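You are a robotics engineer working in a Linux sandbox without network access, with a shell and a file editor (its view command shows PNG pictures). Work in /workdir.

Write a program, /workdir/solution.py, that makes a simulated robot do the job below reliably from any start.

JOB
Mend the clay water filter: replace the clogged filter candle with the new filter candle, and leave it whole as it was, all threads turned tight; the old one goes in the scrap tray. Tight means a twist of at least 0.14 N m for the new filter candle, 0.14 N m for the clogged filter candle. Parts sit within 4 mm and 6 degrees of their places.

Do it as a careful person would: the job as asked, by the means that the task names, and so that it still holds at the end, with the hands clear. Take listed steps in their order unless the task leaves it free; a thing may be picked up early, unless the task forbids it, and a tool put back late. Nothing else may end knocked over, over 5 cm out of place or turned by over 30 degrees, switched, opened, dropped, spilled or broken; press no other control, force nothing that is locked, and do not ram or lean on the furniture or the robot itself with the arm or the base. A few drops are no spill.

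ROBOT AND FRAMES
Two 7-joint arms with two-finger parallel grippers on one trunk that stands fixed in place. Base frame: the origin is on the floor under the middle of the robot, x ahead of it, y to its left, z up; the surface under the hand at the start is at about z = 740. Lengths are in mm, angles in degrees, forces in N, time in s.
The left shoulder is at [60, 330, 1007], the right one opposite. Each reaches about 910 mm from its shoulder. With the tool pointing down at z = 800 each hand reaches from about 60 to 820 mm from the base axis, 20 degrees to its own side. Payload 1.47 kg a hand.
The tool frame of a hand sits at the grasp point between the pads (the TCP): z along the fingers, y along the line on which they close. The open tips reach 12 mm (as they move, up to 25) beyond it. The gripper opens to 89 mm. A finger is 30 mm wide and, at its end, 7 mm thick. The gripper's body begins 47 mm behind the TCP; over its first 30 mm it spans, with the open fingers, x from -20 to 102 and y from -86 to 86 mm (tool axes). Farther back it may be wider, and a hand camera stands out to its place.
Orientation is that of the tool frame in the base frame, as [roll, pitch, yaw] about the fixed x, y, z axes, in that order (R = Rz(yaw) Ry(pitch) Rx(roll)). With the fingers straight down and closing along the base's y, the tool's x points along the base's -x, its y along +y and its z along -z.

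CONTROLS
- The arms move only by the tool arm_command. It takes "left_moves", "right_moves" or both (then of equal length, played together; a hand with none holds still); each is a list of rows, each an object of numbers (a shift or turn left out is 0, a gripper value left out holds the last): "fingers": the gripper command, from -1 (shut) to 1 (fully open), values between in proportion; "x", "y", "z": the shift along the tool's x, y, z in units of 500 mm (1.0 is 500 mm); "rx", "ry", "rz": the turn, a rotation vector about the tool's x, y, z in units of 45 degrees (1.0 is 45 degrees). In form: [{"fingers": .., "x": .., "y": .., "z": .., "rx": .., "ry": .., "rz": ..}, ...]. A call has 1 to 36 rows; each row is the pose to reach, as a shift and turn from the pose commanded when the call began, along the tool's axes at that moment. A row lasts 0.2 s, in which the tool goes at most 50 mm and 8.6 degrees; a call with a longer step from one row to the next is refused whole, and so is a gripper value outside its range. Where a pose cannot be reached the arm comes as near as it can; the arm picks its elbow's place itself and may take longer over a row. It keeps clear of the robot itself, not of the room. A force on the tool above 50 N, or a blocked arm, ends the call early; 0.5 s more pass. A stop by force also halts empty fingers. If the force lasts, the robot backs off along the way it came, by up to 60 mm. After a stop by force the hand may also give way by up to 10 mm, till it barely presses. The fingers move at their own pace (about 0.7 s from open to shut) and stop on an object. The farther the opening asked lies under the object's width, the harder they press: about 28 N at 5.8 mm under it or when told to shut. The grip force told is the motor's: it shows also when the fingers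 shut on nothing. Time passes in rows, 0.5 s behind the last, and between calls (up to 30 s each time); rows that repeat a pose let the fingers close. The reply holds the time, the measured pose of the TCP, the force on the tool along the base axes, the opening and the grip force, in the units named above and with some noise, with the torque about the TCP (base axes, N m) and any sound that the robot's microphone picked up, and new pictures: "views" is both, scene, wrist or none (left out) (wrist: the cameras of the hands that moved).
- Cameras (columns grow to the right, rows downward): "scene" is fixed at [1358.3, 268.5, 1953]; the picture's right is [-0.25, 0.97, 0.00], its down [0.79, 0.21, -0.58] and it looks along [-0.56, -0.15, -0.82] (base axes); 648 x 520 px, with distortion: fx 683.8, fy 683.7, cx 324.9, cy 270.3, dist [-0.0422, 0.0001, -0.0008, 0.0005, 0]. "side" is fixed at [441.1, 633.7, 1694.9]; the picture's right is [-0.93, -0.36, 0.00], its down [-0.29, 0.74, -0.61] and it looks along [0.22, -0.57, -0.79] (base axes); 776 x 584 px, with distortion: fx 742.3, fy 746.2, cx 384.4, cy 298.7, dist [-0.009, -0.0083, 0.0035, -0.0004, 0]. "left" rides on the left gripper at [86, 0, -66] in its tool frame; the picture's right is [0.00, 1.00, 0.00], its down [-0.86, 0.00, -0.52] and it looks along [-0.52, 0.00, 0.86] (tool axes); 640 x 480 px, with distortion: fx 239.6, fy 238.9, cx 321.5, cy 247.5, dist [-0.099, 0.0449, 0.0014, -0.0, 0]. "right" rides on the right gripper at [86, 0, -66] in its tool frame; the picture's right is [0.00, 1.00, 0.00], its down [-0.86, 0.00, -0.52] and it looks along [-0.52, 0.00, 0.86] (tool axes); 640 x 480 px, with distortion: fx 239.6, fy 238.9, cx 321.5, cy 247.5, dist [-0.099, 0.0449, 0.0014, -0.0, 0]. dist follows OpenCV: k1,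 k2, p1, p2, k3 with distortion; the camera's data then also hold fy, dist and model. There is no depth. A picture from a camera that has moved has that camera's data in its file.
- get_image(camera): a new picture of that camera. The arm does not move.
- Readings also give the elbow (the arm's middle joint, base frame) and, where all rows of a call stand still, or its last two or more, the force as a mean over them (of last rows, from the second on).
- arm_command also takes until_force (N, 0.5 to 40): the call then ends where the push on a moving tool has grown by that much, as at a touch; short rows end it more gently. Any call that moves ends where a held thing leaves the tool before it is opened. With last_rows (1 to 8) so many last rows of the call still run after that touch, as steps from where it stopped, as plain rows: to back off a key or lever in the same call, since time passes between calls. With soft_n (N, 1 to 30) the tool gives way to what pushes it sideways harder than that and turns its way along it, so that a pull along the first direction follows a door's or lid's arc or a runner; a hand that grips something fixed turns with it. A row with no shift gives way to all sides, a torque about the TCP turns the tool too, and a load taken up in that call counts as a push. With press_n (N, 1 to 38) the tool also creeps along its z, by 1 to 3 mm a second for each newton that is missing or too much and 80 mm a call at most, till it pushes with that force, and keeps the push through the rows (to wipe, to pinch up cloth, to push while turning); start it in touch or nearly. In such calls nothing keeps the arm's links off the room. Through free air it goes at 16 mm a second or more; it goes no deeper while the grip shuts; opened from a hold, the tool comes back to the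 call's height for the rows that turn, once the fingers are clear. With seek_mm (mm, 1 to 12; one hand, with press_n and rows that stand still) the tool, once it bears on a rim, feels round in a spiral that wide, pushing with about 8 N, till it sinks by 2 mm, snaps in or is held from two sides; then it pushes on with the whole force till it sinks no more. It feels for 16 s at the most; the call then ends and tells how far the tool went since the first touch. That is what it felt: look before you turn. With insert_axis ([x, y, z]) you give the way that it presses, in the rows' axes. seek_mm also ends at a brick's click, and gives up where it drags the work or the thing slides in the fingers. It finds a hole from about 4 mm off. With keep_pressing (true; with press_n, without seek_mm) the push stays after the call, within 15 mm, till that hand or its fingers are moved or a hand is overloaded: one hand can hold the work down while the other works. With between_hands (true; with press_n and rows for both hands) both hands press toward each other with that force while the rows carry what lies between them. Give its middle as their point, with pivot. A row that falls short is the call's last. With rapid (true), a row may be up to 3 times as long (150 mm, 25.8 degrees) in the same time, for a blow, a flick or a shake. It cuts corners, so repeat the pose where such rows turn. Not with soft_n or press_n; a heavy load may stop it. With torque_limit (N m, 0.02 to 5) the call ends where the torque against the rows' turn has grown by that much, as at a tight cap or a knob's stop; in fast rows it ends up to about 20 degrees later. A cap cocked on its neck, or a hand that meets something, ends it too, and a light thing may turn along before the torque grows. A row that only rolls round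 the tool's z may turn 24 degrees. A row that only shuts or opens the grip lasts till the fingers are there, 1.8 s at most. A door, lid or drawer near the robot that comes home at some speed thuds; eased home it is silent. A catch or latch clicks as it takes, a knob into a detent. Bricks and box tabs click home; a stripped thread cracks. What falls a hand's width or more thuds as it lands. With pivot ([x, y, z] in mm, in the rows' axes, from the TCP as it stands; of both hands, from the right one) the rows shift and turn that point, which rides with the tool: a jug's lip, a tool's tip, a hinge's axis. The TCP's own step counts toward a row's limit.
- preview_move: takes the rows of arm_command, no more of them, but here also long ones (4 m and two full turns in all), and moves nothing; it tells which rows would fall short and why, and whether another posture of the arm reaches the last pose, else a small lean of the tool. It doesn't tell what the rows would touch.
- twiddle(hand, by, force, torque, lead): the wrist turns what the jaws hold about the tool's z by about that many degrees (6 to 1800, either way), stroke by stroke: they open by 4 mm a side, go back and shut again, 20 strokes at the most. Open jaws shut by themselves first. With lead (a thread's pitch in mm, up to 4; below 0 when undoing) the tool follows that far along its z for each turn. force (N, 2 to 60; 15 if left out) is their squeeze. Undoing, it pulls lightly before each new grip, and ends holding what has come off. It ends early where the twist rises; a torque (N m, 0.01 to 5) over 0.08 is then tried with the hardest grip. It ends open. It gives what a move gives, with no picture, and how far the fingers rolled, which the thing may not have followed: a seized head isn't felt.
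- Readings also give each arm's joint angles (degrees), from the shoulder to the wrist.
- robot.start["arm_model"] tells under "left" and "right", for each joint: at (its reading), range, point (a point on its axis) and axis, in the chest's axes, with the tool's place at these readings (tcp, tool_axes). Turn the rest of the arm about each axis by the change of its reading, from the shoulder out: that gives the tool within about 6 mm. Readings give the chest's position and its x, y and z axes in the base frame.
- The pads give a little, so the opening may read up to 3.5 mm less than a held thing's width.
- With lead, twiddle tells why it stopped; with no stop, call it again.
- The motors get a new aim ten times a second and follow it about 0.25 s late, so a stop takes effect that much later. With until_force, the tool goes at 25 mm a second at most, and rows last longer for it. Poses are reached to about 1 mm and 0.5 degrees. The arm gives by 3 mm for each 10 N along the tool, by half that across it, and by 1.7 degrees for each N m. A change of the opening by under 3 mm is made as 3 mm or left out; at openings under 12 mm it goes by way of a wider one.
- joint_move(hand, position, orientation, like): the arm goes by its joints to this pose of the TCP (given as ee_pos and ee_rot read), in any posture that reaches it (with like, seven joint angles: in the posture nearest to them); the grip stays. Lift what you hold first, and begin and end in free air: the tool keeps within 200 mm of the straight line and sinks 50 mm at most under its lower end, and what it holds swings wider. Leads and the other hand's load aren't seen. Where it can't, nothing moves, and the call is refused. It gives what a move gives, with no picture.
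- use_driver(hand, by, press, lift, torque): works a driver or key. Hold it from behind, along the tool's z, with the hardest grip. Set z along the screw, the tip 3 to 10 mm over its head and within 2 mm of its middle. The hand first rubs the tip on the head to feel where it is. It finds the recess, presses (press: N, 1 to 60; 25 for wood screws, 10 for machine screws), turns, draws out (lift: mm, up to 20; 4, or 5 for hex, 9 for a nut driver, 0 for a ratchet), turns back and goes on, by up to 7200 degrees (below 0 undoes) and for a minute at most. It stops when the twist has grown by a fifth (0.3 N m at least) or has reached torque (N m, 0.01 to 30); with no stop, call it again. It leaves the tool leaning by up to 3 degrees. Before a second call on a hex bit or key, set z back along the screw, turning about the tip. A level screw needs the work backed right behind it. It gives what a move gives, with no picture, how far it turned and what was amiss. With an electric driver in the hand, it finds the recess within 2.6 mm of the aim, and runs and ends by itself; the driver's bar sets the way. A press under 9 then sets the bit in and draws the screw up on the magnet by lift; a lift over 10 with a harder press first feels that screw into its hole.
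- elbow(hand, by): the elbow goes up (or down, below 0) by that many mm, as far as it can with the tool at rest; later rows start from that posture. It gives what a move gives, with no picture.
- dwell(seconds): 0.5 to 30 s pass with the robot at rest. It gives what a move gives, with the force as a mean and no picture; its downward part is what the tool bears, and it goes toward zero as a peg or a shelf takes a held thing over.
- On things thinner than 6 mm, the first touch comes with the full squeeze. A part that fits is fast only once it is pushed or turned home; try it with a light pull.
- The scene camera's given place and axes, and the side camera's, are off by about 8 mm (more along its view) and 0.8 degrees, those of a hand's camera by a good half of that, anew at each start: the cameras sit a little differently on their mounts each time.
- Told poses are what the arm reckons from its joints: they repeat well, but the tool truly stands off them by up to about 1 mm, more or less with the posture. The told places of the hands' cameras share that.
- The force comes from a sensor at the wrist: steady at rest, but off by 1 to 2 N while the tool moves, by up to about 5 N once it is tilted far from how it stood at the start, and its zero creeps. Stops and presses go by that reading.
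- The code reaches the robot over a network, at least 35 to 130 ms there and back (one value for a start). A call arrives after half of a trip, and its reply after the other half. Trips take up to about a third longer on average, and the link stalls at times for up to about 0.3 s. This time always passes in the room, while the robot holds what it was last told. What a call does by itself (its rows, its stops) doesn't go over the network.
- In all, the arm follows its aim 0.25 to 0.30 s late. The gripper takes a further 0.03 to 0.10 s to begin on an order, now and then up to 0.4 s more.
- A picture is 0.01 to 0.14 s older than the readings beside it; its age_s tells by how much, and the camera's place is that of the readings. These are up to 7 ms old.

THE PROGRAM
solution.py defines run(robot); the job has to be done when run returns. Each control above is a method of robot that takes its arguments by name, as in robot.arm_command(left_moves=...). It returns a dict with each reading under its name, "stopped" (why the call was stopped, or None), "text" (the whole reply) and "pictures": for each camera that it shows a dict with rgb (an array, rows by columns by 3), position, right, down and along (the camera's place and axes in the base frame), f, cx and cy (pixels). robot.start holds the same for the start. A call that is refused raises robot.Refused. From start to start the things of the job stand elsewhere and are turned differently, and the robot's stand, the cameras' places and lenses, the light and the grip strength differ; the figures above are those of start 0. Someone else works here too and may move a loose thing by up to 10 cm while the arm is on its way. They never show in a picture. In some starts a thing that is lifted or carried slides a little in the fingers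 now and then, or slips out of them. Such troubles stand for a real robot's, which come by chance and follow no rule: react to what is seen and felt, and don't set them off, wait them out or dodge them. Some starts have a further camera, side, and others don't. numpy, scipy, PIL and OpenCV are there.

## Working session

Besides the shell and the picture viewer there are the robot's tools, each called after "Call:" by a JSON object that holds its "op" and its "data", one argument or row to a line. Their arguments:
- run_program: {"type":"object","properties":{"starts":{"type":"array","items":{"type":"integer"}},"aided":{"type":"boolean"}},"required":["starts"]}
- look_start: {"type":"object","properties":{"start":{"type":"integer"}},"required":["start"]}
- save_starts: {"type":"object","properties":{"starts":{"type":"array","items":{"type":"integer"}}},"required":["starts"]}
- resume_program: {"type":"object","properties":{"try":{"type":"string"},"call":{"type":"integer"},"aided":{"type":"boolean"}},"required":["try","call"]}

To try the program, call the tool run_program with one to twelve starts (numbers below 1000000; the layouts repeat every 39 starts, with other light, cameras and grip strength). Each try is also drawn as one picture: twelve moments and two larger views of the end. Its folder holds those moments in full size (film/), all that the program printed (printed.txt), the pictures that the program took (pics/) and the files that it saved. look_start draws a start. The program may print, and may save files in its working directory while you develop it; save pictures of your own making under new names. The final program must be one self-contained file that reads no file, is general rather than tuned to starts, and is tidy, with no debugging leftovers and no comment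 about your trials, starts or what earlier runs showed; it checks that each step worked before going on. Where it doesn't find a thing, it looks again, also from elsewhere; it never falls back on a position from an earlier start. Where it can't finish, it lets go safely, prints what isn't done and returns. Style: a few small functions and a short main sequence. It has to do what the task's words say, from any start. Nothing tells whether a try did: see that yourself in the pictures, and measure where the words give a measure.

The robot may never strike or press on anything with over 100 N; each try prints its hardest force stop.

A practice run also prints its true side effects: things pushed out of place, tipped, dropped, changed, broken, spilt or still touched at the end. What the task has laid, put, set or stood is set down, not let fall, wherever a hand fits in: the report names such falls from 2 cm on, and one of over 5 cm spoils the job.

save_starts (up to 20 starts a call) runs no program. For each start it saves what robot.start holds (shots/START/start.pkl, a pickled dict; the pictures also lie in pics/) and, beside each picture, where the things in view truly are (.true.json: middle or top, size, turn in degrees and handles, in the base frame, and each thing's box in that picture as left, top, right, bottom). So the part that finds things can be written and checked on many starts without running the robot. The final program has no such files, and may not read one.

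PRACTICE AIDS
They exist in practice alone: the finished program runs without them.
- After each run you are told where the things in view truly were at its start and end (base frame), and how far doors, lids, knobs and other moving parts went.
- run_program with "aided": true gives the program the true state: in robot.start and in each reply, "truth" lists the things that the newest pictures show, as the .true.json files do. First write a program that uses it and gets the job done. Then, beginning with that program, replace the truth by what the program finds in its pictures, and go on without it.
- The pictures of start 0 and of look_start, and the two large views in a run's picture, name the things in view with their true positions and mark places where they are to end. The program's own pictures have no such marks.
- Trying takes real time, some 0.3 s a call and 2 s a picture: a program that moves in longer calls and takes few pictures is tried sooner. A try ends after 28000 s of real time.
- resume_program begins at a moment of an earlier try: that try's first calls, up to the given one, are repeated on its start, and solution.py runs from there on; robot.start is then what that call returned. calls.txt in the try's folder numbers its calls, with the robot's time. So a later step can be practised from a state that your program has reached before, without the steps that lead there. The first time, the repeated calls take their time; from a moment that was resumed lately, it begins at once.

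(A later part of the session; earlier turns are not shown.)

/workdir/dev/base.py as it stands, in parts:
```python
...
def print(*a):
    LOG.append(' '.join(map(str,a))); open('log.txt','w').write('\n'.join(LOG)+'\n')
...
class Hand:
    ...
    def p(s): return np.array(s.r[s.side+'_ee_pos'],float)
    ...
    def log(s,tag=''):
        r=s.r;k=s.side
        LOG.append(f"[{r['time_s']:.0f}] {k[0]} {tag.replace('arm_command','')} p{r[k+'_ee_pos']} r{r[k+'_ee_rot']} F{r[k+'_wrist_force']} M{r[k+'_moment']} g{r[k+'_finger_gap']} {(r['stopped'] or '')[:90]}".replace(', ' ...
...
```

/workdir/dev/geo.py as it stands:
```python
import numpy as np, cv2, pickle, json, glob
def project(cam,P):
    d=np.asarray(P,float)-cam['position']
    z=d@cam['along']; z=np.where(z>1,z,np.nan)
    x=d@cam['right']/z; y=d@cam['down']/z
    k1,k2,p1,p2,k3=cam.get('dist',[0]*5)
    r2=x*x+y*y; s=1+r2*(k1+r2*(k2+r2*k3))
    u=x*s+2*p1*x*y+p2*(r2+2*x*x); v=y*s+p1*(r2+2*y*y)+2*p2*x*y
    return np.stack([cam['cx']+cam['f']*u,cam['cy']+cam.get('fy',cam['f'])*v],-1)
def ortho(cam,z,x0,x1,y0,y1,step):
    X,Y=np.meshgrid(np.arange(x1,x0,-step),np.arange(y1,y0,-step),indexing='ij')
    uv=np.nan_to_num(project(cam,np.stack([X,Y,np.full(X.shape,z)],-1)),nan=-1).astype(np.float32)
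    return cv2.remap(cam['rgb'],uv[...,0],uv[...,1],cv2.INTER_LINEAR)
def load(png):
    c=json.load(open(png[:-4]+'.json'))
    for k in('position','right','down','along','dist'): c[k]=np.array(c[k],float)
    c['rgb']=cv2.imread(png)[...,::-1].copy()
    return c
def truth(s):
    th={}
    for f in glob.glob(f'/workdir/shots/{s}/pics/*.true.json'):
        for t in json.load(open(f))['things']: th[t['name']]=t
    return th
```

```bash
cd /workdir/dev; cat > p1_vision.py <<'E'
"""Replace the filter candle of a clay water filter.

Lengths are in mm, angles in degrees, forces in N. A pose is a 4 x 4 matrix in the base frame.
"""
from itertools import product

import cv2
import numpy as np
from scipy.ndimage import gaussian_filter1d, map_coordinates
from scipy.spatial.transform import Rotation

TABLE = 740.0


# ---------------------------------------------------------------- geometry

def pose(place=(0, 0, 0), axes=np.eye(3)):
    result = np.eye(4)
    result[:3, :3], result[:3, 3] = axes, place
    return result


def turn(axes, *angles):
    """Rotation about the moving axes that are named, one after the other."""
    return Rotation.from_euler(axes.upper(), angles if len(angles) > 1 else angles[0], degrees=True).as_matrix()


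def apply(frame, points):
    return np.asarray(points, float) @ frame[:3, :3].T + frame[:3, 3]


def nudge(frame, step):
    """The frame shifted along and turned about its own axes by six numbers."""
    return frame @ pose(step[:3], Rotation.from_rotvec(step[3:], degrees=True).as_matrix())


def heading(vector):
    return float(np.degrees(np.arctan2(vector[1], vector[0])))


def wrap(angle):
    return (angle + 180) % 360 - 180


def length(vector):
    return np.linalg.norm(vector, axis=-1)


inverse = np.linalg.inv


# ---------------------------------------------------------------- pictures

class Shot:
    """A picture, the pose of its camera, and the hand that may hide a part of it."""

    def __init__(self, picture, camera=None, tool=None, gap=0.0):
        self.picture, self.tool, self.gap = picture, tool, gap
        axes = np.column_stack([picture[key] for key in ("right", "down", "along")])
        self.camera = pose(picture["position"], axes) if camera is None else camera
        rgb = np.asarray(picture["rgb"], np.float32) + 4
        red, green, blue = np.moveaxis(np.log(rgb), 2, 0)
        r, b = red - green, blue - green
        self.channels = {  # each rises by about 1 from the bench's wood to the thing
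            "clay": r / 0.25,
            "green": np.minimum(-r, -b) / 0.5,
            "blue": (b - r) / 0.8,
            "white": rgb[..., 2] / 80,
            "ochre": (-b - 1.2 * abs(r - 0.3)) / 0.5,
            "pine": (green - 2 * b - 1.5 * abs(r - 0.1)) / 0.4,
            "dark": -rgb.mean(axis=2) / 80,
            "r": r, "b": b, "light": green}

    def pixels(self, points):
        local = apply(inverse(self.camera), points)
        depth = np.maximum(local[..., 2], 1.0)
        x, y = np.clip(local[..., 0] / depth, -3, 3), np.clip(local[..., 1] / depth, -3, 3)
        k1, k2, p1, p2, k3 = self.picture.get("dist", np.zeros(5))
        rr = x * x + y * y
        scale = 1 + rr * (k1 + rr * (k2 + rr * k3))
        u = x * scale + 2 * p1 * x * y + p2 * (rr + 2 * x * x)
        v = y * scale + p1 * (rr + 2 * y * y) + 2 * p2 * x * y
        f = self.picture["f"]
        return np.stack([self.picture["cx"] + f * u, self.picture["cy"] + self.picture.get("fy", f) * v], -1)

    def shows(self, points):
        """Which points are in the picture and not behind the camera's own gripper."""
        rows, columns = self.channels["r"].shape
        pixels = self.pixels(points)
        seen = ((pixels > 3) & (pixels < [columns - 4, rows - 4])).all(-1)
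        if self.tool is not None:
            eye = apply(inverse(self.tool), self.camera[:3, 3])
            rays = apply(inverse(self.tool), points) - eye
            for x in (-16, 0, 16):
                share = (x - eye[0]) / np.minimum(rays[..., 0], -1e-6)
                y, z = abs(eye[1] + share * rays[..., 1]), eye[2] + share * rays[..., 2]
                finger = (z < tip_reach(self.gap) + 2) & (y > self.gap / 2 - 2) & (y < self.gap / 2 + 12 + np.maximum(-15 - z, 0) * 2)
                seen &= ~((share < 1) & (finger | (z < -40)))
        return seen

    def sample(self, channel, pixels):
        return map_coordinates(self.channels[channel], [pixels[..., 1], pixels[..., 0]], order=1, mode="nearest")

    def plan(self, channel, xs, ys, z):
        """The channel on a level grid at height z, NaN where that is hidden."""
        points = np.stack(np.broadcast_arrays(xs[:, None], ys[None, :], z), -1)
        return np.where(self.shows(points), self.sample(channel, self.pixels(points)), np.nan)


def tip_reach(gap):
    """How far the finger tips reach beyond the TCP at this opening."""
    return 25.0 - 13.5 * (gap / 89.0) ** 2.4


# ---------------------------------------------------------------- outlines
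# An outline function takes the eye's place in the thing's own frame and lists its edges:
# (a chain of points, a point on the side where the channel is higher, the channel).

def arc(radius, z, middle=0.0, half=180.0, count=48):
    angles = np.radians(np.linspace(middle - half, middle + half, count + 1))
    return np.column_stack([radius * np.cos(angles), radius * np.sin(angles), np.full(count + 1, z)])


def line(start, end, count):
    return np.linspace(start, end, count + 1)


def box_edges(half_x, half_y, corner, z, channel):
    sides = [line((s * half_x, corner - half_y, z), (s * half_x, half_y - corner, z), 8) for s in (-1, 1)]
    sides += [line((corner - half_x, s * half_y, z), (half_x - corner, s * half_y, z), 8) for s in (-1, 1)]
    return [(side, (0, 0, z), channel) for side in sides]


def end_arc(eye, radius, z, near, count):
    """The part of a cylinder's end circle that faces the eye (near) or faces away from it."""
    half = np.degrees(np.arccos(min(radius / max(length(eye[:2]), 1e-6), 1)))
    if near:
        return arc(radius, z, heading(eye), max(half - 12, 10), count)
    return arc(radius, z, heading(eye) + 180, 168 - half, count)


def cylinder_edges(eye, radius, low, high, top, channel, count):
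    """Both flanks of a cylinder from low to high, and the rim (radius, z) of its upper end."""
    half = np.degrees(np.arccos(min(radius / max(length(eye[:2]), 1e-6), 1)))
    inner = (0, 0, (low + high) / 2)
    flanks = zip(arc(radius, low, heading(eye), half, 1), arc(radius, high, heading(eye), half, 1))
    return [(line(a, b, count), inner, channel) for a, b in flanks] + [
        (end_arc(eye, *top, eye[2] < top[1], count), (0, 0, low), channel)]


def candle_outline(eye, channel="white"):
    """Origin under the middle of the blue base, z up along the body."""
    return cylinder_edges(eye, 25, 16, 78, (23.8, 85), channel, 10) + [
        (end_arc(eye, 25 if eye[2] > 10 else 27, 10, True, 8), (0, 0, -60), "blue"),
        (end_arc(eye, 27, 0, eye[2] > 0, 8), (0, 0, 60), "blue")]


def old_candle_outline(eye):
    return candle_outline(eye, "ochre")


def lid_outline(eye):
    return [(arc(103, 12), (0, 0, 12), "clay")]


def jar_outline(eye):
    return [(arc(101, 136), (0, 0, 136), "clay")]


def sieve_outline(eye):
    return [(arc(68, 3), (0, 0, 3), "white")] + cylinder_edges(eye, 12, 24, 32, (11.5, 34.5), "dark", 4)


def block_outline(eye):
    return box_edges(40, 40, 2, 18, "pine") + [(arc(7.5, 18, count=12), (0, 0, 18), "dark")]


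def tray_outline(eye):
    return box_edges(80, 60, 15, 28, "green")


FINGER_EDGES = [((-15, 44.9, 7), (-15, 44.9, -20), 14), ((-12, 44.9, 11), (12, 44.9, 11), 10),
                ((15, 47, 10.2), (15, 50.7, 10.2), 4), ((15, 51.7, 7), (15, 51.8, -2), 6),
                ((15, 52.9, -9), (15, 53.1, -26), 12), ((6, 67.5, -34.5), (6, 73.5, -41.7), 10)]
CAMERA_PLACE = np.array([86.0, 0, -66.0])


def fingers_outline(eye):
    """The open fingers in the tool's axes, with the origin at the hand camera."""
    return [(line(a, b, count) * (1, side, 1) - CAMERA_PLACE, (5, side * 48, -12) - CAMERA_PLACE, "dark")
            for side in (-1, 1) for a, b, count in FINGER_EDGES]


# ---------------------------------------------------------------- finding things

def trace(outline, frame, shot, reach):
    """The outline's visible points, and the pixel, normal and strength of the edge found near each."""
    steps = np.arange(-reach - 2, reach + 2.1, 0.5)
    found = []
    for chain, inner, channel in outline(apply(inverse(frame), shot.camera[:3, 3])):
        points = (chain[1:] + chain[:-1]) / 2
        points *= np.where(np.ptp(length(chain[:, :2])) < 1e-6, [length(chain[0, :2]) / length(points[0, :2])] * 2 + [1], 1)
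        middle = shot.pixels(apply(frame, points))
        normal = np.diff(shot.pixels(apply(frame, chain)), axis=0)[:, ::-1] * (1, -1)
        normal /= np.maximum(length(normal), 1e-9)[:, None]
        normal *= np.sign(((middle - shot.pixels(apply(frame, inner))) * normal).sum(1))[:, None]
        profile = shot.sample(channel, middle[:, None] + steps[:, None] * normal[:, None])
        fall = -gaussian_filter1d(profile, 2.0, order=1, mode="nearest") * 7
        peak = 4 + np.argmax((fall * (1 - 0.4 * (steps / reach) ** 2))[:, 4:-4], axis=1)
        before, at, after = (fall[np.arange(len(peak)), peak + k] for k in (-1, 0, 1))
        offset = steps[peak] + np.clip(0.25 * (after - before) / np.maximum(2 * at - before - after, 1e-6), -0.5, 0.5)
        found.append(np.column_stack([points, middle + offset[:, None] * normal, normal, at])[shot.shows(apply(frame, points))])
    return np.vstack(found)


def fit(outline, guess, shots, slack, reach=8):
    """Pull the outline onto the pictures' edges. slack: how far each of the six freedoms may go.

    Returns the pose and the share of the visible outline that lies on a clear edge.
    """
    def errors(step):
        frame = nudge(guess, step * slack)
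        return np.concatenate([((shot.pixels(apply(frame, mark[:, :3])) - mark[:, 3:5]) * mark[:, 5:7]).sum(1)
                               for shot, mark in zip(shots, marks)])

    slack, step = np.array(slack, float), np.zeros(6)
    for width in np.geomspace(reach, 2.5, 5):
        marks = [trace(outline, nudge(guess, step * slack), shot, width) for shot in shots]
        clear = np.concatenate([mark[:, 7] for mark in marks]) > 0.25
        for _ in range(4):
            error = errors(step)
            slope = np.column_stack([(errors(step + 0.01 * unit) - error) / 0.01 for unit in np.eye(6)])
            weighted = slope.T * clear / (1 + (error / (0.3 * width)) ** 2) ** 2 * (2.5 / width) ** 2
            step -= np.linalg.solve(weighted @ slope + np.eye(6), weighted @ error + step)
    return nudge(guess, step * slack), (clear & (abs(errors(step)) < 1.3)).sum() / max(len(clear), 30)


def search(outline, frames, shot, half, count=4, cell=3.0):
    """The likeliest poses among these frames, shifted over the bench by up to half (in x, in y)."""
    size = np.round(np.array(half) / cell).astype(int)
    margin = int(125 / cell)
    xs, ys = (frames[0][i, 3] + cell * np.arange(-size[i] - margin, size[i] + margin + 1) for i in (0, 1))
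    plans, scores = {}, []

    def view(channel, point):
        key = channel, 3.0 * round(point[2] / 3)
        if key not in plans:
            plans[key] = shot.plan(channel, xs, ys, key[1])
        i, j = margin + np.round((point[:2] - frames[0][:2, 3]) / cell).astype(int)
        return plans[key][i:i + 2 * size[0] + 1, j:j + 2 * size[1] + 1]

    for frame in frames:
        votes = []
        for chain, inner, channel in outline(apply(inverse(frame), shot.camera[:3, 3])):
            for point in chain[1::2]:
                inward = (inner - point) * 5 / length(inner - point)
                votes.append(view(channel, apply(frame, point + inward)) - view(channel, apply(frame, point - inward)))
        scores.append(np.nan_to_num(np.clip(votes, -0.5, 0.8), nan=0.1).mean(0))
    scores, best = np.array(scores), []
    for _ in range(count):
        k, i, j = np.unravel_index(np.argmax(scores), scores.shape)
        best.append(pose([*(np.array([i, j]) - size) * cell, 0]) @ frames[k])
        scores[:, max(i - 4, 0):i + 5, max(j - 4, 0):j + 5] = -1
    return best


def camera_mount(picture, tool):
    """The hand camera's true pose in the tool frame, from where the open fingers show in its picture."""
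    shot = Shot(picture)
    told = tool @ pose(CAMERA_PLACE)
    fits = [fit(fingers_outline, told @ pose(shift), [shot], (3, 3, 3, 0.35, 0.35, 0.35), 16)
            for shift in product((-4, 4), repeat=3)]
    seen = max(fits, key=lambda result: result[1])[0]
    seen, share = fit(fingers_outline, pose(seen[:3, 3], told[:3, :3]), [shot], (3, 3, 3, 0.35, 0.35, 0.35), 4)
    return inverse(tool) @ told @ inverse(seen) @ shot.camera, share
E
cat > t2.py <<'E'
import pickle,time,sys
import p1_vision as V
from p1_vision import *
from geo import truth
np.set_printoptions(precision=2,suppress=True,linewidth=170)
def toolpose(d,h): return pose(d[h+'_ee_pos'],Rotation.from_euler('xyz',d[h+'_ee_rot'],degrees=True).as_matrix())
D=[pickle.load(open(f'/workdir/shots/{s}/start.pkl','rb')) for s in range(40)]
if __name__=='__main__':
  for it in range(3):
    res=[];par=[];sh=[]
    for d in D:
        for h in('left','right'):
            T=toolpose(d,h); m,q=camera_mount(d['pictures'][h],T); sh.append(q)
            nom=inverse(T)@Shot(d['pictures'][h]).camera
            par.append(np.r_[m[:3,3]-[86.3,0,-66],Rotation.from_matrix(m[:3,:3]@nom[:3,:3].T).as_rotvec(degrees=True)])
            s=Shot(d['pictures'][h],T@m); F=T@pose(CAMERA_PLACE)
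            row=[]
            for e in fingers_outline(None):
                mk=trace(lambda eye:[e],F,s,2.5)
                r=((mk[:,3:5]-s.pixels(apply(F,mk[:,:3])))*mk[:,5:7]).sum(1)
                r=np.where(mk[:,7]>0.4,r,np.nan)
                row.append(r if len(r)==len(e[0])-1 else np.full(len(e[0])-1,np.nan))
            res.append(row)
    par=np.array(par); print('mean',par.mean(0),'std',par.std(0),'share',np.percentile(sh,[0,5,50]))
    new=[]
    T=np.eye(4); nomcam=pose([86.3,0,-66],nom[:3,:3]); s=Shot(D[0]['pictures']['left'],nomcam)
    for k,(a,b,n) in enumerate(V.FINGER_EDGES):
        r=np.array([x[k] for x in res]+[x[k+6] for x in res]); md=np.nanmedian(r,0)
        if it==2 or it==0: print(k,md,np.nanstd(r,0).mean().round(2),np.isnan(r).mean().round(2))
        c=np.polyfit((np.arange(n)+.5)/n,md,1); ends=[]
        ax=2 if k in(1,2) else 1
        for P,t in((a,0),(b,1)):
            P=np.array(P,float); tg=s.pixels(b)-s.pixels(a); nn=np.array([tg[1],-tg[0]]); nn/=length(nn); nn*=np.sign((s.pixels(P)-s.pixels([5,48,-12]))@nn)
            P[ax]+=np.polyval(c,t)/((s.pixels(P+np.eye(3)[ax])-s.pixels(P))@nn)
            P[[0,2]]-=par.mean(0)[[0,2]]
            ends.append(tuple(float(x) for x in P.round(1)))
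        new.append((*ends,n))
    V.FINGER_EDGES=new; print(new)
E
time python3 t2.py
```

```text
mean [ 0.28 -0.07 -0.66 -0.06 -0.12  0.  ] std [3.78 2.74 5.15 0.21 0.11 0.15] share [0.39 0.8  0.94]
0 [0.29 0.31 0.27 0.32 0.3  0.3  0.29 0.3  0.27 0.3  0.31 0.32 0.35 0.38] 0.39 0.04
1 [-0.04 -0.01 -0.04  0.02  0.04  0.03  0.06  0.05  0.11  0.11] 0.24 0.02
2 [0.02 0.06 0.07 0.06] 0.3 0.01
3 [0.53 0.53 0.49 0.49 0.49 0.52] 0.41 0.01
4 [0.18 0.2  0.2  0.17 0.16 0.16 0.15 0.11 0.08 0.08 0.07 0.06] 0.72 0.02
5 [-1.29 -1.1  -0.96 -0.72 -0.5  -0.33 -0.06  0.12  0.3   0.52] 0.59 0.34
[((-15.3, 44.8, 7.7), (-15.3, 44.8, -19.3), 14), ((-12.3, 44.9, 11.6), (11.7, 44.9, 11.8), 10), ((14.7, 47.0, 10.9), (14.7, 50.7, 10.9), 4), ((14.7, 52.0, 7.7), (14.7, 52.0, -1.3), 6), ((14.7, 53.0, -8.3), (14.7, 53.1, -25.3), 12), ((5.7, 66.8, -33.8), (5.7, 73.8, -41.0), 10)]
mean [ 0.   -0.09 -0.28 -0.05 -0.06 -0.01] std [3.67 2.75 5.19 0.21 0.13 0.16] share [0.31 0.69 0.85]
[((-15.3, 44.7, 8.0), (-15.3, 44.7, -19.0), 14), ((-12.3, 44.9, 11.9), (11.7, 44.9, 12.1), 10), ((14.7, 47.0, 11.2), (14.7, 50.7, 11.2), 4), ((14.7, 52.0, 8.0), (14.7, 52.1, -1.0), 6), ((14.7, 53.0, -8.0), (14.7, 53.1, -25.0), 12), ((5.7, 68.5, -33.5), (5.7, 73.4, -40.7), 10)]
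mean [-0.   -0.09  0.09 -0.05 -0.08 -0.01] std [3.64 2.68 5.12 0.22 0.12 0.18] share [0.26 0.74 0.89]
0 [-0.04 -0.03 -0.05 -0.01 -0.06 -0.04 -0.04 -0.07 -0.07 -0.07 -0.06 -0.06 -0.02 -0.02] 0.35 0.05
1 [ 0.05  0.06  0.04  0.06  0.03  0.04  0.01 -0.01  0.03 -0.01] 0.16 0.03
2 [-0.01  0.03  0.04  0.05] 0.32 0.01
3 [ 0.01 -0.01 -0.03 -0.06 -0.08 -0.1 ] 0.39 0.02
4 [0.   0.07 0.06 0.07 0.05 0.1  0.1  0.08 0.05 0.09 0.09 0.08] 0.76 0.03
5 [-2.79 -2.5  -2.27 -1.99 -1.5  -1.17 -0.74 -0.3   0.1   0.49] 0.75 0.33
[((-15.3, 44.7, 7.9), (-15.3, 44.7, -19.1), 14), ((-12.3, 44.9, 11.9), (11.7, 44.9, 12.0), 10), ((14.7, 47.0, 11.1), (14.7, 50.7, 11.2), 4), ((14.7, 52.0, 7.9), (14.7, 52.0, -1.1), 6), ((14.7, 53.0, -8.1), (14.7, 53.1, -25.1), 12), ((5.7, 66.9, -33.6), (5.7, 73.7, -40.8), 10)]
real	1m10.019s
user	1m9.510s
sys	0m0.306s
```

```bash
cd /workdir/dev; cat > t3.py <<'E'
from t2 import *
from scipy.optimize import least_squares
# joint fit: per-picture camera + per-side 3D segments (all three coordinates free, weak prior)
seg0=[((-15.3, 44.7, 7.9), (-15.3, 44.7, -19.1), 14), ((-12.3, 44.9, 11.9), (11.7, 44.9, 12.0), 10), ((14.7, 47.0, 11.1), (14.7, 50.7, 11.2), 4), ((14.7, 52.0, 7.9), (14.7, 52.0, -1.1), 6), ((14.7, 53.0, -8.1), (14.7, 53.1, -25.1), 12), ((5.7, 66.8, -33.8), (5.7, 73.8, -41.0), 10)]
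def outl(segs):
    return lambda eye:[(line(a,b,n)*(1,sd,1)-CAMERA_PLACE,np.array((5,sd*48,-12) if k<5 else (5,sd*60,-40))-CAMERA_PLACE,'dark') for sd in(-1,1) for k,(a,b,n) in enumerate(segs)]
V.fingers_outline=outl(seg0)
R=[];G=[];P=[]
for d in D:
    for h in('left','right'):
        T=toolpose(d,h); m,q=camera_mount(d['pictures'][h],T)
        s=Shot(d['pictures'][h],T@m); F=T@pose(CAMERA_PLACE); row=[]
        for e in V.fingers_outline(None):
            mk=trace(lambda eye:[e],F,s,2.5)
            r=((mk[:,3:5]-s.pixels(apply(F,mk[:,:3])))*mk[:,5:7]).sum(1); r=r[mk[:,7]>0.4]
            row.append(np.median(r) if len(r)>2 else np.nan)
        R.append(row); G.append(d[h+'_finger_gap']); nom=inverse(T)@Shot(d['pictures'][h]).camera
        P.append(np.r_[m[:3,3]-[86.3,0,-66],Rotation.from_matrix(m[:3,:3]@nom[:3,:3].T).as_rotvec(degrees=True),q])
R=np.array(R);P=np.array(P);print(np.nanmedian(R,0));print(np.nanstd(R,0));print(np.std(G),P.mean(0),P.std(0))
for i in range(0,80): 
    if i<12 or P[i,6]<0.8: print(i//2,i%2,G[i],P[i],R[i])
E
time python3 t3.py
```

```text
[-0.01 -0.02 -0.02 -0.05 -0.03  0.    0.01  0.04 -0.07  0.02  0.02  0.02]
[0.14 0.13 0.23 0.23 0.79 0.14 0.14 0.14 0.36 0.42 0.93 0.19]
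0.05894913061275842 [-0.03 -0.23 -0.04 -0.06  0.03 -0.01  0.94] [3.85 2.71 5.12 0.21 0.15 0.16 0.11]
0 0 88.7 [-3.74  0.7   7.86 -0.23 -0.15  0.08  1.  ] [-0.12 -0.14  0.02  0.12 -0.7   0.16 -0.05 -0.03  0.13  0.3  -0.15  0.05]
0 1 88.7 [ 0.28  1.18 -1.69 -0.26 -0.04  0.08  0.99] [ 0.05 -0.06 -0.11  0.17 -0.09  0.02  0.13  0.09  0.08 -0.1   0.22 -0.13]
1 0 88.9 [ 6.96  1.26  2.78 -0.22 -0.    0.04  0.97] [ 0.02  0.07  0.27 -0.48  0.5  -0.19  0.02  0.14 -0.13 -0.21  1.03 -0.01]
1 1 88.9 [-3.31 -0.3  -3.23  0.13 -0.12 -0.28  0.98] [-0.23 -0.02  0.13  0.28 -0.28  0.04 -0.05 -0.1  -0.22  0.22 -0.61  0.07]
2 0 88.8 [-9.91 -1.07  5.99  0.22  0.42 -0.23  0.77] [-0.08 -0.06 -0.24 -0.26 -1.94  0.37  0.1  -0.01 -0.26  0.2  -2.    0.85]
2 1 88.8 [-0.15  2.68  5.    0.1  -0.16 -0.29  1.  ] [-0.26  0.09 -0.06  0.15 -0.5   0.05 -0.05  0.07  0.12 -0.23  0.3  -0.18]
3 0 88.8 [ 4.1   0.97 -0.23 -0.1  -0.12 -0.05  0.98] [ 0.07  0.17  0.08 -0.16  0.31 -0.18  0.16  0.34 -0.16  0.02  0.81 -0.13]
3 1 88.8 [-0.6   3.42 -0.93 -0.36  0.12 -0.08  0.99] [-0.35 -0.07  0.04 -0.03 -0.87  0.01 -0.1   0.07 -0.11 -0.26  0.12  0.02]
4 0 88.8 [  3.67   1.35 -10.33  -0.22   0.22   0.01   1.  ] [ 0.07 -0.04 -0.2  -0.18  0.02  0.07  0.16  0.15 -0.15  0.03  0.84  0.01]
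4 1 88.8 [ 2.09 -2.14 -0.25  0.2   0.16  0.03  0.99] [-0.07  0.23 -0.09 -0.23  0.61 -0.17 -0.05 -0.21 -0.06 -0.09 -0.16  0.12]
5 0 88.9 [-0.95  1.44 -2.69  0.15  0.01 -0.37  0.99] [-0.07 -0.14 -0.02  0.05 -0.5   0.15  0.18  0.17 -0.06  0.11  0.35 -0.13]
5 1 88.9 [ 3.48 -1.28 -0.24 -0.32 -0.06  0.31  0.98] [ 0.03  0.15 -0.   -0.25  0.62 -0.23 -0.16  0.19  0.05 -0.33  0.13 -0.06]
6 1 88.8 [-5.96  3.35  2.35 -0.18  0.04  0.08  0.45] [  nan   nan -1.18   nan   nan   nan  0.04 -0.01  2.69  3.    3.    0.02]
30 0 88.8 [ 7.74 -2.03  2.86 -0.05  0.03 -0.02  0.27] [  nan   nan   nan   nan   nan   nan   nan  0.     nan -1.21  0.08   nan]
real	0m22.474s
user	0m22.353s
sys	0m0.224s
```

```bash
cd /workdir/dev; python3 - <<'E'
s=open('p1_vision.py').read()
a=s.index('FINGER_EDGES = '); b=s.index('# ---------------------------------------------------------------- finding things')
s=s[:a]+'''FINGER_EDGES = [((-15.3, 44.7, 7.9), (-15.3, 44.7, -19.1), 14), ((-12.3, 44.9, 11.9), (11.7, 44.9, 12.0), 10),
                ((14.7, 47.0, 11.1), (14.7, 50.7, 11.2), 4), ((14.7, 52.0, 7.9), (14.7, 52.0, -1.1), 6),
                ((14.7, 53.0, -8.1), (14.7, 53.1, -25.1), 12), ((5.7, 66.8, -33.8), (5.7, 73.8, -41.0), 10)]
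CAMERA_PLACE = np.array([86.0, 0, -66.0])


def fingers_outline(eye):
    """The open fingers in the tool's axes, with the origin at the hand camera."""
    return [(line(a, b, count) * (1, side, 1) - CAMERA_PLACE,
             ((5, side * 48, -12) if a[2] > -30 else (5, side * 60, -40)) - CAMERA_PLACE, "dark")
            for side in (-1, 1) for a, b, count in FINGER_EDGES]


'''+s[b:]
a=s.index('def camera_mount')
s=s[:a]+'''def camera_mount(picture, tool):
    """The hand camera's true pose in the tool frame, from where the open fingers show in its picture."""
    shot, told = Shot(picture), tool @ pose(CAMERA_PLACE)
    shifts = np.array(list(product(np.arange(-18, 19, 1.5), repeat=3)))
    votes = np.zeros(len(shifts))
    for chain, inner, channel in fingers_outline(None):
        for point in chain[1::2]:
            inward = (inner - point) * 4 / length(inner - point)
            inside, outside = (shot.sample(channel, shot.pixels(apply(told, point + side * inward + shifts))) for side in (1, -1))
            votes += np.clip(inside - outside, -0.5, 0.6)
    seen, share = fit(fingers_outline, told @ pose(shifts[np.argmax(votes)]), [shot], (4, 4, 4, 0.3, 0.3, 0.3), 6)
    return inverse(tool) @ told @ inverse(seen) @ shot.camera, share
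'''
open('p1_vision.py','w').write(s)
E
cat > t3.py <<'E'
from t2 import *
from scipy.optimize import least_squares
from scipy.sparse import lil_matrix
segs=V.FINGER_EDGES
for rnd in range(2):
    obs=[];X=[]
    for d in D:
        for h in('left','right'):
            T=toolpose(d,h); m,q=camera_mount(d['pictures'][h],T)
            if q<0.75: print('low',q,h); continue
            s=Shot(d['pictures'][h],T@m); F=T@pose(CAMERA_PLACE); o=[]
            for k,e in enumerate(V.fingers_outline(None)):
                mk=trace(lambda eye:[e],F,s,3); mk=mk[mk[:,7]>0.4]
                t=length(mk[:,:3]-e[0][0])/length(e[0][-1]-e[0][0])
                o+= [np.r_[k%6,1 if k>=6 else -1,tt,r[3:7]] for tt,r in zip(t,mk)]
            nom=inverse(T)@Shot(d['pictures'][h]).camera
            obs.append((np.array(o),nom[:3,:3])); X.append(np.r_[m[:3,3]-[86.3,0,-66],Rotation.from_matrix(m[:3,:3]@nom[:3,:3].T).as_rotvec(degrees=True)])
    S0=np.array([[a,b] for a,b,n in segs]); N=len(obs); s=Shot(D[0]['pictures']['left'])
    sig=np.ones((6,2,3))*0.5; sig[4:,:,:]=8; sig[:,:,1]=np.maximum(sig[:,:,1],2); sig[:,:,2]=np.maximum(sig[:,:,2],2); sig[0,:,1]=0.3
    def res(v):
        S=S0+v[:36].reshape(6,2,3); out=[v[:36]/sig.ravel()*2]
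        for i,(o,nom) in enumerate(obs):
            x=v[36+6*i:42+6*i]; s.camera=pose(x[:3]+[86.3,0,-66],Rotation.from_rotvec(x[3:],degrees=True).as_matrix()@nom)
            k=o[:,0].astype(int); P=S[k,0]+(S[k,1]-S[k,0])*o[:,2:3]; P[:,1]*=o[:,1]
            e=((s.pixels(P)-o[:,3:5])*o[:,5:7]).sum(1); e=np.sign(e)*np.sqrt(np.log1p((e/0.5)**2))
            out+=[e,x/[4,4,4,.3,.3,.3]]
        return np.concatenate(out)
    v0=np.r_[np.zeros(36),np.ravel(X)]; sp=lil_matrix((len(res(v0)),len(v0)),dtype=int); sp[:,:36]=1; r0=36
    for i,(o,_) in enumerate(obs): sp[r0:r0+len(o)+6,36+6*i:42+6*i]=1; r0+=len(o)+6
    v=v0.copy()
    from scipy.optimize._numdiff import approx_derivative
    for it in range(12):
        J=approx_derivative(res,v,sparsity=sp,abs_step=1e-3,method='2-point'); r=res(v)
        v=v-np.linalg.solve((J.T@J).toarray()+1e-3*np.eye(len(v)),J.T@r)*0.7
    print('cost',(res(v0)**2).sum(),(res(v)**2).sum(),len(r))
    X=v[36:].reshape(-1,6); print(X.mean(0),X.std(0))
    S=S0+v[:36].reshape(6,2,3)
    segs=V.FINGER_EDGES=[(tuple(map(float,a.round(1))),tuple(map(float,b.round(1))),n) for (a,b),(_,_,n) in zip(S,segs)]; print(segs)
E
time python3 t3.py
```

```text
low 0.7019230769230769 left
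cost 3106.0038538087856 1510.8637083512845 8989
[-0.09 -0.09  0.33 -0.07  0.   -0.01] [3.78 2.88 5.41 0.23 0.2  0.22]
[((-15.3, 44.7, 7.8), (-15.4, 44.7, -19.2), 14), ((-12.3, 44.7, 11.7), (11.7, 44.8, 12.0), 10), ((14.6, 47.1, 11.3), (14.6, 50.8, 11.4), 4), ((15.0, 51.8, 8.0), (15.0, 51.8, -1.1), 6), ((7.5, 58.3, -1.8), (7.8, 58.2, -22.4), 12), ((7.6, 66.7, -35.9), (7.4, 75.3, -44.3), 10)]
cost 1562.4484377057884 1432.1453550951885 8855
[-0.14 -0.09  0.33 -0.06  0.   -0.01] [3.92 2.86 5.4  0.22 0.21 0.22]
[((-15.3, 44.7, 7.8), (-15.4, 44.8, -19.3), 14), ((-12.3, 44.7, 11.7), (11.7, 44.7, 11.9), 10), ((14.6, 47.2, 11.4), (14.6, 50.9, 11.5), 4), ((15.2, 51.7, 8.1), (15.2, 51.7, -1.0), 6), ((7.4, 58.4, 2.5), (7.8, 58.2, -21.9), 12), ((7.7, 69.7, -38.9), (7.8, 74.9, -44.4), 10)]
real	0m33.079s
user	0m33.065s
sys	0m0.183s
```

```bash
cd /workdir/dev; python3 - <<'E'
s=open('p1_vision.py').read()
a=s.index('FINGER_EDGES = '); b=s.index('CAMERA_PLACE = ')
s=s[:a]+'''FINGER_EDGES = [((-15.2, 44.7, 7.5), (-15.3, 44.7, -19.6), 14), ((-12.2, 44.7, 11.4), (11.8, 44.7, 11.6), 10),
                ((14.7, 47.2, 11.1), (14.7, 50.9, 11.2), 4), ((15.3, 51.7, 7.8), (15.3, 51.7, -1.3), 6),
                ((7.6, 58.3, -2.1), (7.9, 58.2, -22.2), 12), ((7.8, 68.0, -37.4), (7.9, 74.9, -44.7), 10)]
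'''+s[b:]
open('p1_vision.py','w').write(s)
E
cat > t4.py <<'E'
from t2 import *
def lying(p,yaw): return pose([p[0],p[1],766.2],turn('zy',yaw,91.4))@pose([0,0,-37])
def best(outline,frames,shot,half,slack):
    return max((fit(outline,g,[shot],slack) for g in search(outline,frames,shot,half,3)),key=lambda r:r[1])
E={k:[] for k in('lidL','lidR','tray','block','cand')};t0=time.time()
for s,d in enumerate(D):
    th=truth(s); S={}
    for h in('left','right'):
        T=toolpose(d,h); m,q=camera_mount(d['pictures'][h],T); S[h]=Shot(d['pictures'][h],T@m,T,88.8)
    def rec(k,r,tr,off=[0,0,0]):
        e=apply(r[0],off)-tr; E[k].append(np.r_[e,r[1]])
        if length(e[:2])>5 or r[1]<0.6: print(s,k,e,round(r[1],2))
    for h,k in(('left','lidL'),('right','lidR')):
        rec(k,best(lid_outline,[pose([600,0,868])],S[h],(220,300),(10,10,.5,.3,.3,.01)),th['clay lid']['centre'],[0,0,35])
    rec('tray',best(tray_outline,[pose([550,200,740],turn('z',a)) for a in range(0,180,15)],S['left'],(200,300),(10,10,.5,.3,.3,10)),th['scrap']['top'],[0,0,4])
    if 'candle block' in th: rec('block',best(block_outline,[pose([550,-200,740],turn('z',a)) for a in range(0,90,15)],S['right'],(220,250),(10,10,.5,.3,.3,10)),th['candle block']['centre'],[0,0,9])
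    rec('cand',best(candle_outline,[lying([550,-200],a) for a in range(0,360,15)],S['right'],(220,250),(.5,10,10,10,.5,.01)),th['new filter candle']['centre'],[0,0,37])
for k,v in E.items(): v=np.array(v); print(k,np.median(v,0),1.48*np.median(abs(v-np.median(v,0)),0))
print(time.time()-t0)
E
python3 t4.py
```

```text
0 lidL [-14.62  14.65  -0.02] 0.35
0 lidR [7.93 2.68 0.05] 0.42
0 tray [-5.77 -0.48 -0.  ] 0.59
1 lidL [-12.98   6.16   0.  ] 0.37
1 lidR [-10.52  -7.14   0.01] 0.53
1 tray [-5.15  0.37 -0.05] 0.69
1 cand [-3.5  -3.61  0.24] 0.91
2 lidL [-27.16  16.87  -0.02] 0.33
2 lidR [-17.39  -6.01   0.  ] 0.48
3 lidL [60.74 43.17  0.01] 0.38
3 lidR [-33.96 -18.96  -0.  ] 0.31
3 tray [-8.04 -2.3  -0.06] 0.69
4 lidL [-14.49   8.17  -0.03] 0.47
4 lidR [-14.57  -9.2    0.  ] 0.39
4 tray [-8.2   1.3  -0.06] 0.72
5 lidL [-13.09   7.42  -0.  ] 0.39
5 lidR [-13.99  -3.57   0.01] 0.44
5 tray [-6.04 -0.9  -0.02] 0.56
6 lidL [-14.38   8.14  -0.01] 0.43
6 lidR [-53.5   -9.12  -0.03] 0.37
6 tray [-7.32  1.12 -0.07] 0.72
7 lidL [-3.31  1.91  0.04] 0.45
7 lidR [-8.18 -3.41  0.02] 0.55
8 lidL [-10.79   6.67   0.03] 0.41
8 lidR [-10.54  -4.43  -0.01] 0.33
9 lidL [-13.28   6.97   0.02] 0.42
9 lidR [-11.82  -6.46  -0.01] 0.45
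9 tray [-6.98  0.6  -0.05] 0.69
10 lidL [-30.78  12.89  -0.03] 0.36
10 lidR [1.38 3.19 0.05] 0.4
11 lidL [-13.68   9.76  -0.01] 0.33
11 lidR [-14.08  -6.73  -0.  ] 0.37
11 tray [-5.48 -0.95  0.04] 0.75
12 lidL [-11.29  12.17   0.02] 0.41
12 lidR [-11.84  -9.48  -0.01] 0.34
12 tray [-5.84  3.25 -0.01] 0.5
13 lidL [-11.65   5.26  -0.01] 0.41
13 lidR [-13.    -6.67   0.02] 0.4
13 tray [-5.97 -2.63  0.01] 0.72
14 lidL [-13.56   4.3    0.01] 0.51
14 lidR [-35.6  -17.67  -0.01] 0.38
14 tray [-8.72 -3.44 -0.06] 0.72
14 block [-1.76 -4.76  0.06] 1.0
15 lidL [-51.77  28.72  -0.06] 0.25
15 lidR [-10.03  -5.73   0.  ] 0.33
16 lidL [-10.19   9.35   0.  ] 0.48
16 lidR [-7.68 -8.92  0.01] 0.52
16 tray [-6.    0.14 -0.03] 0.62
16 cand [-1.75 -5.63  0.19] 0.89
17 lidL [-11.97   9.79   0.  ] 0.43
17 lidR [-47.49 -10.04  -0.05] 0.3
17 tray [-6.62 -0.79 -0.06] 0.72
18 lidL [-8.56  4.13 -0.  ] 0.37
18 lidR [-8.51 -4.14  0.  ] 0.44
19 lidL [-32.22  16.91   0.  ] 0.28
19 lidR [-12.26  -6.78  -0.02] 0.48
20 lidL [-167.39   70.82   -0.03] 0.22
20 lidR [-36.93 -18.5   -0.  ] 0.36
20 tray [-9.   -1.76 -0.02] 0.62
21 lidL [ 7.25 -2.76  0.04] 0.55
21 lidR [-14.1   -6.19  -0.01] 0.44
22 lidL [121.33  28.95   0.  ] 0.38
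22 lidR [123.54  74.73   0.  ] 0.33
22 tray [-10.9    1.98  -0.06] 0.72
23 lidL [130.88 161.02  -0.03] 0.25
23 lidR [-6.08 -5.19  0.04] 0.38
23 tray [-5.21  2.17 -0.02] 0.78
24 lidL [-31.41  18.58  -0.03] 0.39
24 lidR [-31.99  -9.87  -0.05] 0.33
25 lidL [69.08 17.49  0.02] 0.43
25 lidR [-34.72 -13.47   0.  ] 0.43
26 lidL [-43.94  11.16   0.01] 0.35
26 lidR [-12.72  -6.7    0.01] 0.45
26 tray [-5.27 -0.36 -0.05] 0.78
27 lidL [-14.7    8.86   0.01] 0.43
27 lidR [-37.33 -17.66   0.01] 0.41
27 tray [-8.81  1.14 -0.07] 0.72
27 cand [-7.16 -3.34  0.28] 0.78
28 lidL [-15.09   8.43   0.01] 0.34
28 lidR [-13.07  -5.87  -0.01] 0.49
28 tray [-7.89  2.36 -0.01] 0.56
29 lidL [-8.97  4.7  -0.01] 0.37
29 lidR [-14.71  -6.1    0.  ] 0.41
29 tray [-5.34 -0.46 -0.01] 0.75
30 lidL [-45.23  12.04   0.  ] 0.29
30 lidR [-7.71 -6.69  0.02] 0.49
30 tray [-5.33 -1.51 -0.06] 0.75
31 lidL [-14.18   4.63   0.  ] 0.42
31 lidR [-11.64 -10.77   0.01] 0.38
31 tray [-5.53 -0.89 -0.01] 0.56
32 lidL [-12.12   9.53  -0.03] 0.36
32 lidR [-19.39  -2.14   0.  ] 0.57
32 tray [-5.97 -0.51 -0.01] 0.75
33 lidL [-75.24  17.03  -0.05] 0.29
33 lidR [-20.87 -12.4   -0.03] 0.41
33 tray [-11.35  -1.15  -0.06] 0.75
33 block [-4.84 -2.63  0.05] 0.89
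33 cand [-4.13 -3.38  0.11] 0.96
34 lidL [-64.47  15.78  -0.01] 0.37
34 lidR [-11.7   -3.55  -0.01] 0.38
34 tray [-7.16 -1.56 -0.07] 0.72
35 lidL [-52.21  16.25  -0.03] 0.36
35 lidR [-18.25  -6.67  -0.03] 0.44
35 tray [-9.41 -0.41 -0.01] 0.5
35 cand [ 1.78 -6.53  0.26] 0.93
36 lidL [-18.12  16.76   0.01] 0.31
36 lidR [-21.9   -1.93  -0.02] 0.42
37 lidL [-2.65  1.53  0.11] 0.41
37 lidR [-16.27  -7.37  -0.01] 0.35
37 block [ 0.18 -1.61  0.02] 0.41
37 cand [ 21.34   1.82 -28.87] 0.39
38 lidL [-45.86  33.5    0.02] 0.34
38 lidR [-72.15  -4.05   0.02] 0.28
38 tray [-6.23  1.91 -0.06] 0.72
39 lidL [-13.19   6.36  -0.  ] 0.45
39 lidR [-12.18  -6.87   0.  ] 0.37
39 tray [-7.6  -0.83 -0.06] 0.75
lidL [-13.62   9.77   0.     0.37] [7.19 7.56 0.02 0.06]
lidR [-13.53  -6.68   0.     0.4 ] [7.2  3.75 0.01 0.06]
tray [-5.81 -0.28 -0.05  0.72] [2.36 1.31 0.03 0.05]
block [-0.5  -0.66  0.05  0.94] [1.51 1.12 0.01 0.08]
cand [-0.8  -1.31  0.17  0.96] [2.71 1.31 0.08 0.06]
41.535566568374634
```

```bash
cd /workdir/dev; cat > t5.py <<'E'
from t2 import *
from geo import load
from scipy.optimize import least_squares
d=D[0]; T=toolpose(d,'left'); m,q=camera_mount(d['pictures']['left'],T); delta=inverse(Shot(d['pictures']['left']).camera)@T@m
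def shot(run,n,gap=88.8):
    p=load(f'/workdir/runs/{run}_start0/pics/{n}_left.png'); c=Shot(p).camera@delta
    return Shot(p,c,c@inverse(m),gap)
def circ(shots,r,z,ch,sign=1,c0=(630,-50)):
    v=np.array([*c0,z,r],float)
    for reach in(6,3,3):
        mk=[trace(lambda e:[(arc(v[3],0),(0,0,0),ch)],pose(v[:3]),s,reach) for s in shots]; r0=v[3]
        f=lambda w:np.concatenate([((s.pixels(k[:,:3]*w[3]/r0+w[:3])-k[:,3:5])*k[:,5:7]).sum(1)*(k[:,7]>.25) for s,k in zip(shots,mk)])
        v=least_squares(f,v,loss='cauchy',f_scale=.5).x
    print(ch,v,np.median(abs(f(v))).round(2),[np.median(k[:,7]).round(2) for k in mk])
    for s in shots:
        F,q=fit(lambda e:[(arc(v[3],0),(0,0,0),ch)],pose(v[:3]),[s],(10,10,.3,.1,.1,.01)); print('   ',F[:3,3],round(q,2))
circ([shot('003',n) for n in('003','006','008')],103,880,'clay')
circ([shot('003',n) for n in('030','032')]+[shot('004',n) for n in('039','057','059','063')],101,876,'clay')
circ([shot('003',n) for n in('030','032')]+[shot('004','039',50)],68,864,'white')
def draw(s,outline,F):
    im=s.picture['rgb'].copy(); im=cv2.resize(im,None,fx=2,fy=2,interpolation=cv2.INTER_CUBIC)
    for ch,_,_ in outline(apply(inverse(F),s.camera[:3,3])):
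        P=apply(F,ch)
        for p,v in zip(s.pixels(P),s.shows(P)): cv2.circle(im,tuple((p*2+.5).round().astype(int)),1,(0,255,0) if v else (255,0,0),-1)
    return im
if __name__=='__main__':
    s=shot('003','032'); a=draw(s,sieve_outline,pose([630,-50,861]))[100:740,300:980]
    s=shot('004','059'); b=draw(s,lambda e:old_candle_outline(e)+[(c-[0,0,32],0,0) for c,_,_ in jar_outline(e)],pose([630,-50,772]))[100:740,300:980]
    d=D[16]; s=Shot(d['pictures']['scene']); c=draw(s,lambda e:[(arc(r,z,count=90),0,0) for r,z in[(75,0),(104,70),(103,140),(18,198)]],pose([580,0,740]))[300:940,300:980]
    cv2.imwrite('z.png',np.hstack([a,b,c])[...,::-1])
E
python3 t5.py
```

```text
clay [631.   -49.51 880.29 104.55] 0.47 [np.float64(0.83), np.float64(0.78), np.float64(0.89)]
    [630.59 -49.4  880.22] 0.83
    [631.1 -49.8 880.5] 0.83
    [631.14 -49.39 880.24] 0.9
clay [630.57 -48.91 876.2  102.39] 0.43 [np.float64(0.7), np.float64(0.76), np.float64(0.82), np.float64(0.74), np.float64(0.85), np.float64(0.83)]
    [629.61 -48.45 876.38] 0.94
    [630.35 -48.85 876.21] 1.0
    [631.07 -48.82 876.4 ] 0.82
    [629.96 -48.66 876.29] 0.81
    [630.54 -48.9  876.05] 0.93
    [630.95 -49.09 876.24] 0.98
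white [632.8  -53.05 866.26  69.17] 0.93 [np.float64(1.85), np.float64(1.85), np.float64(2.12)]
    [632.73 -52.04 866.24] 0.6
    [633.14 -52.34 866.32] 0.48
    [632.61 -53.34 866.22] 0.53
```

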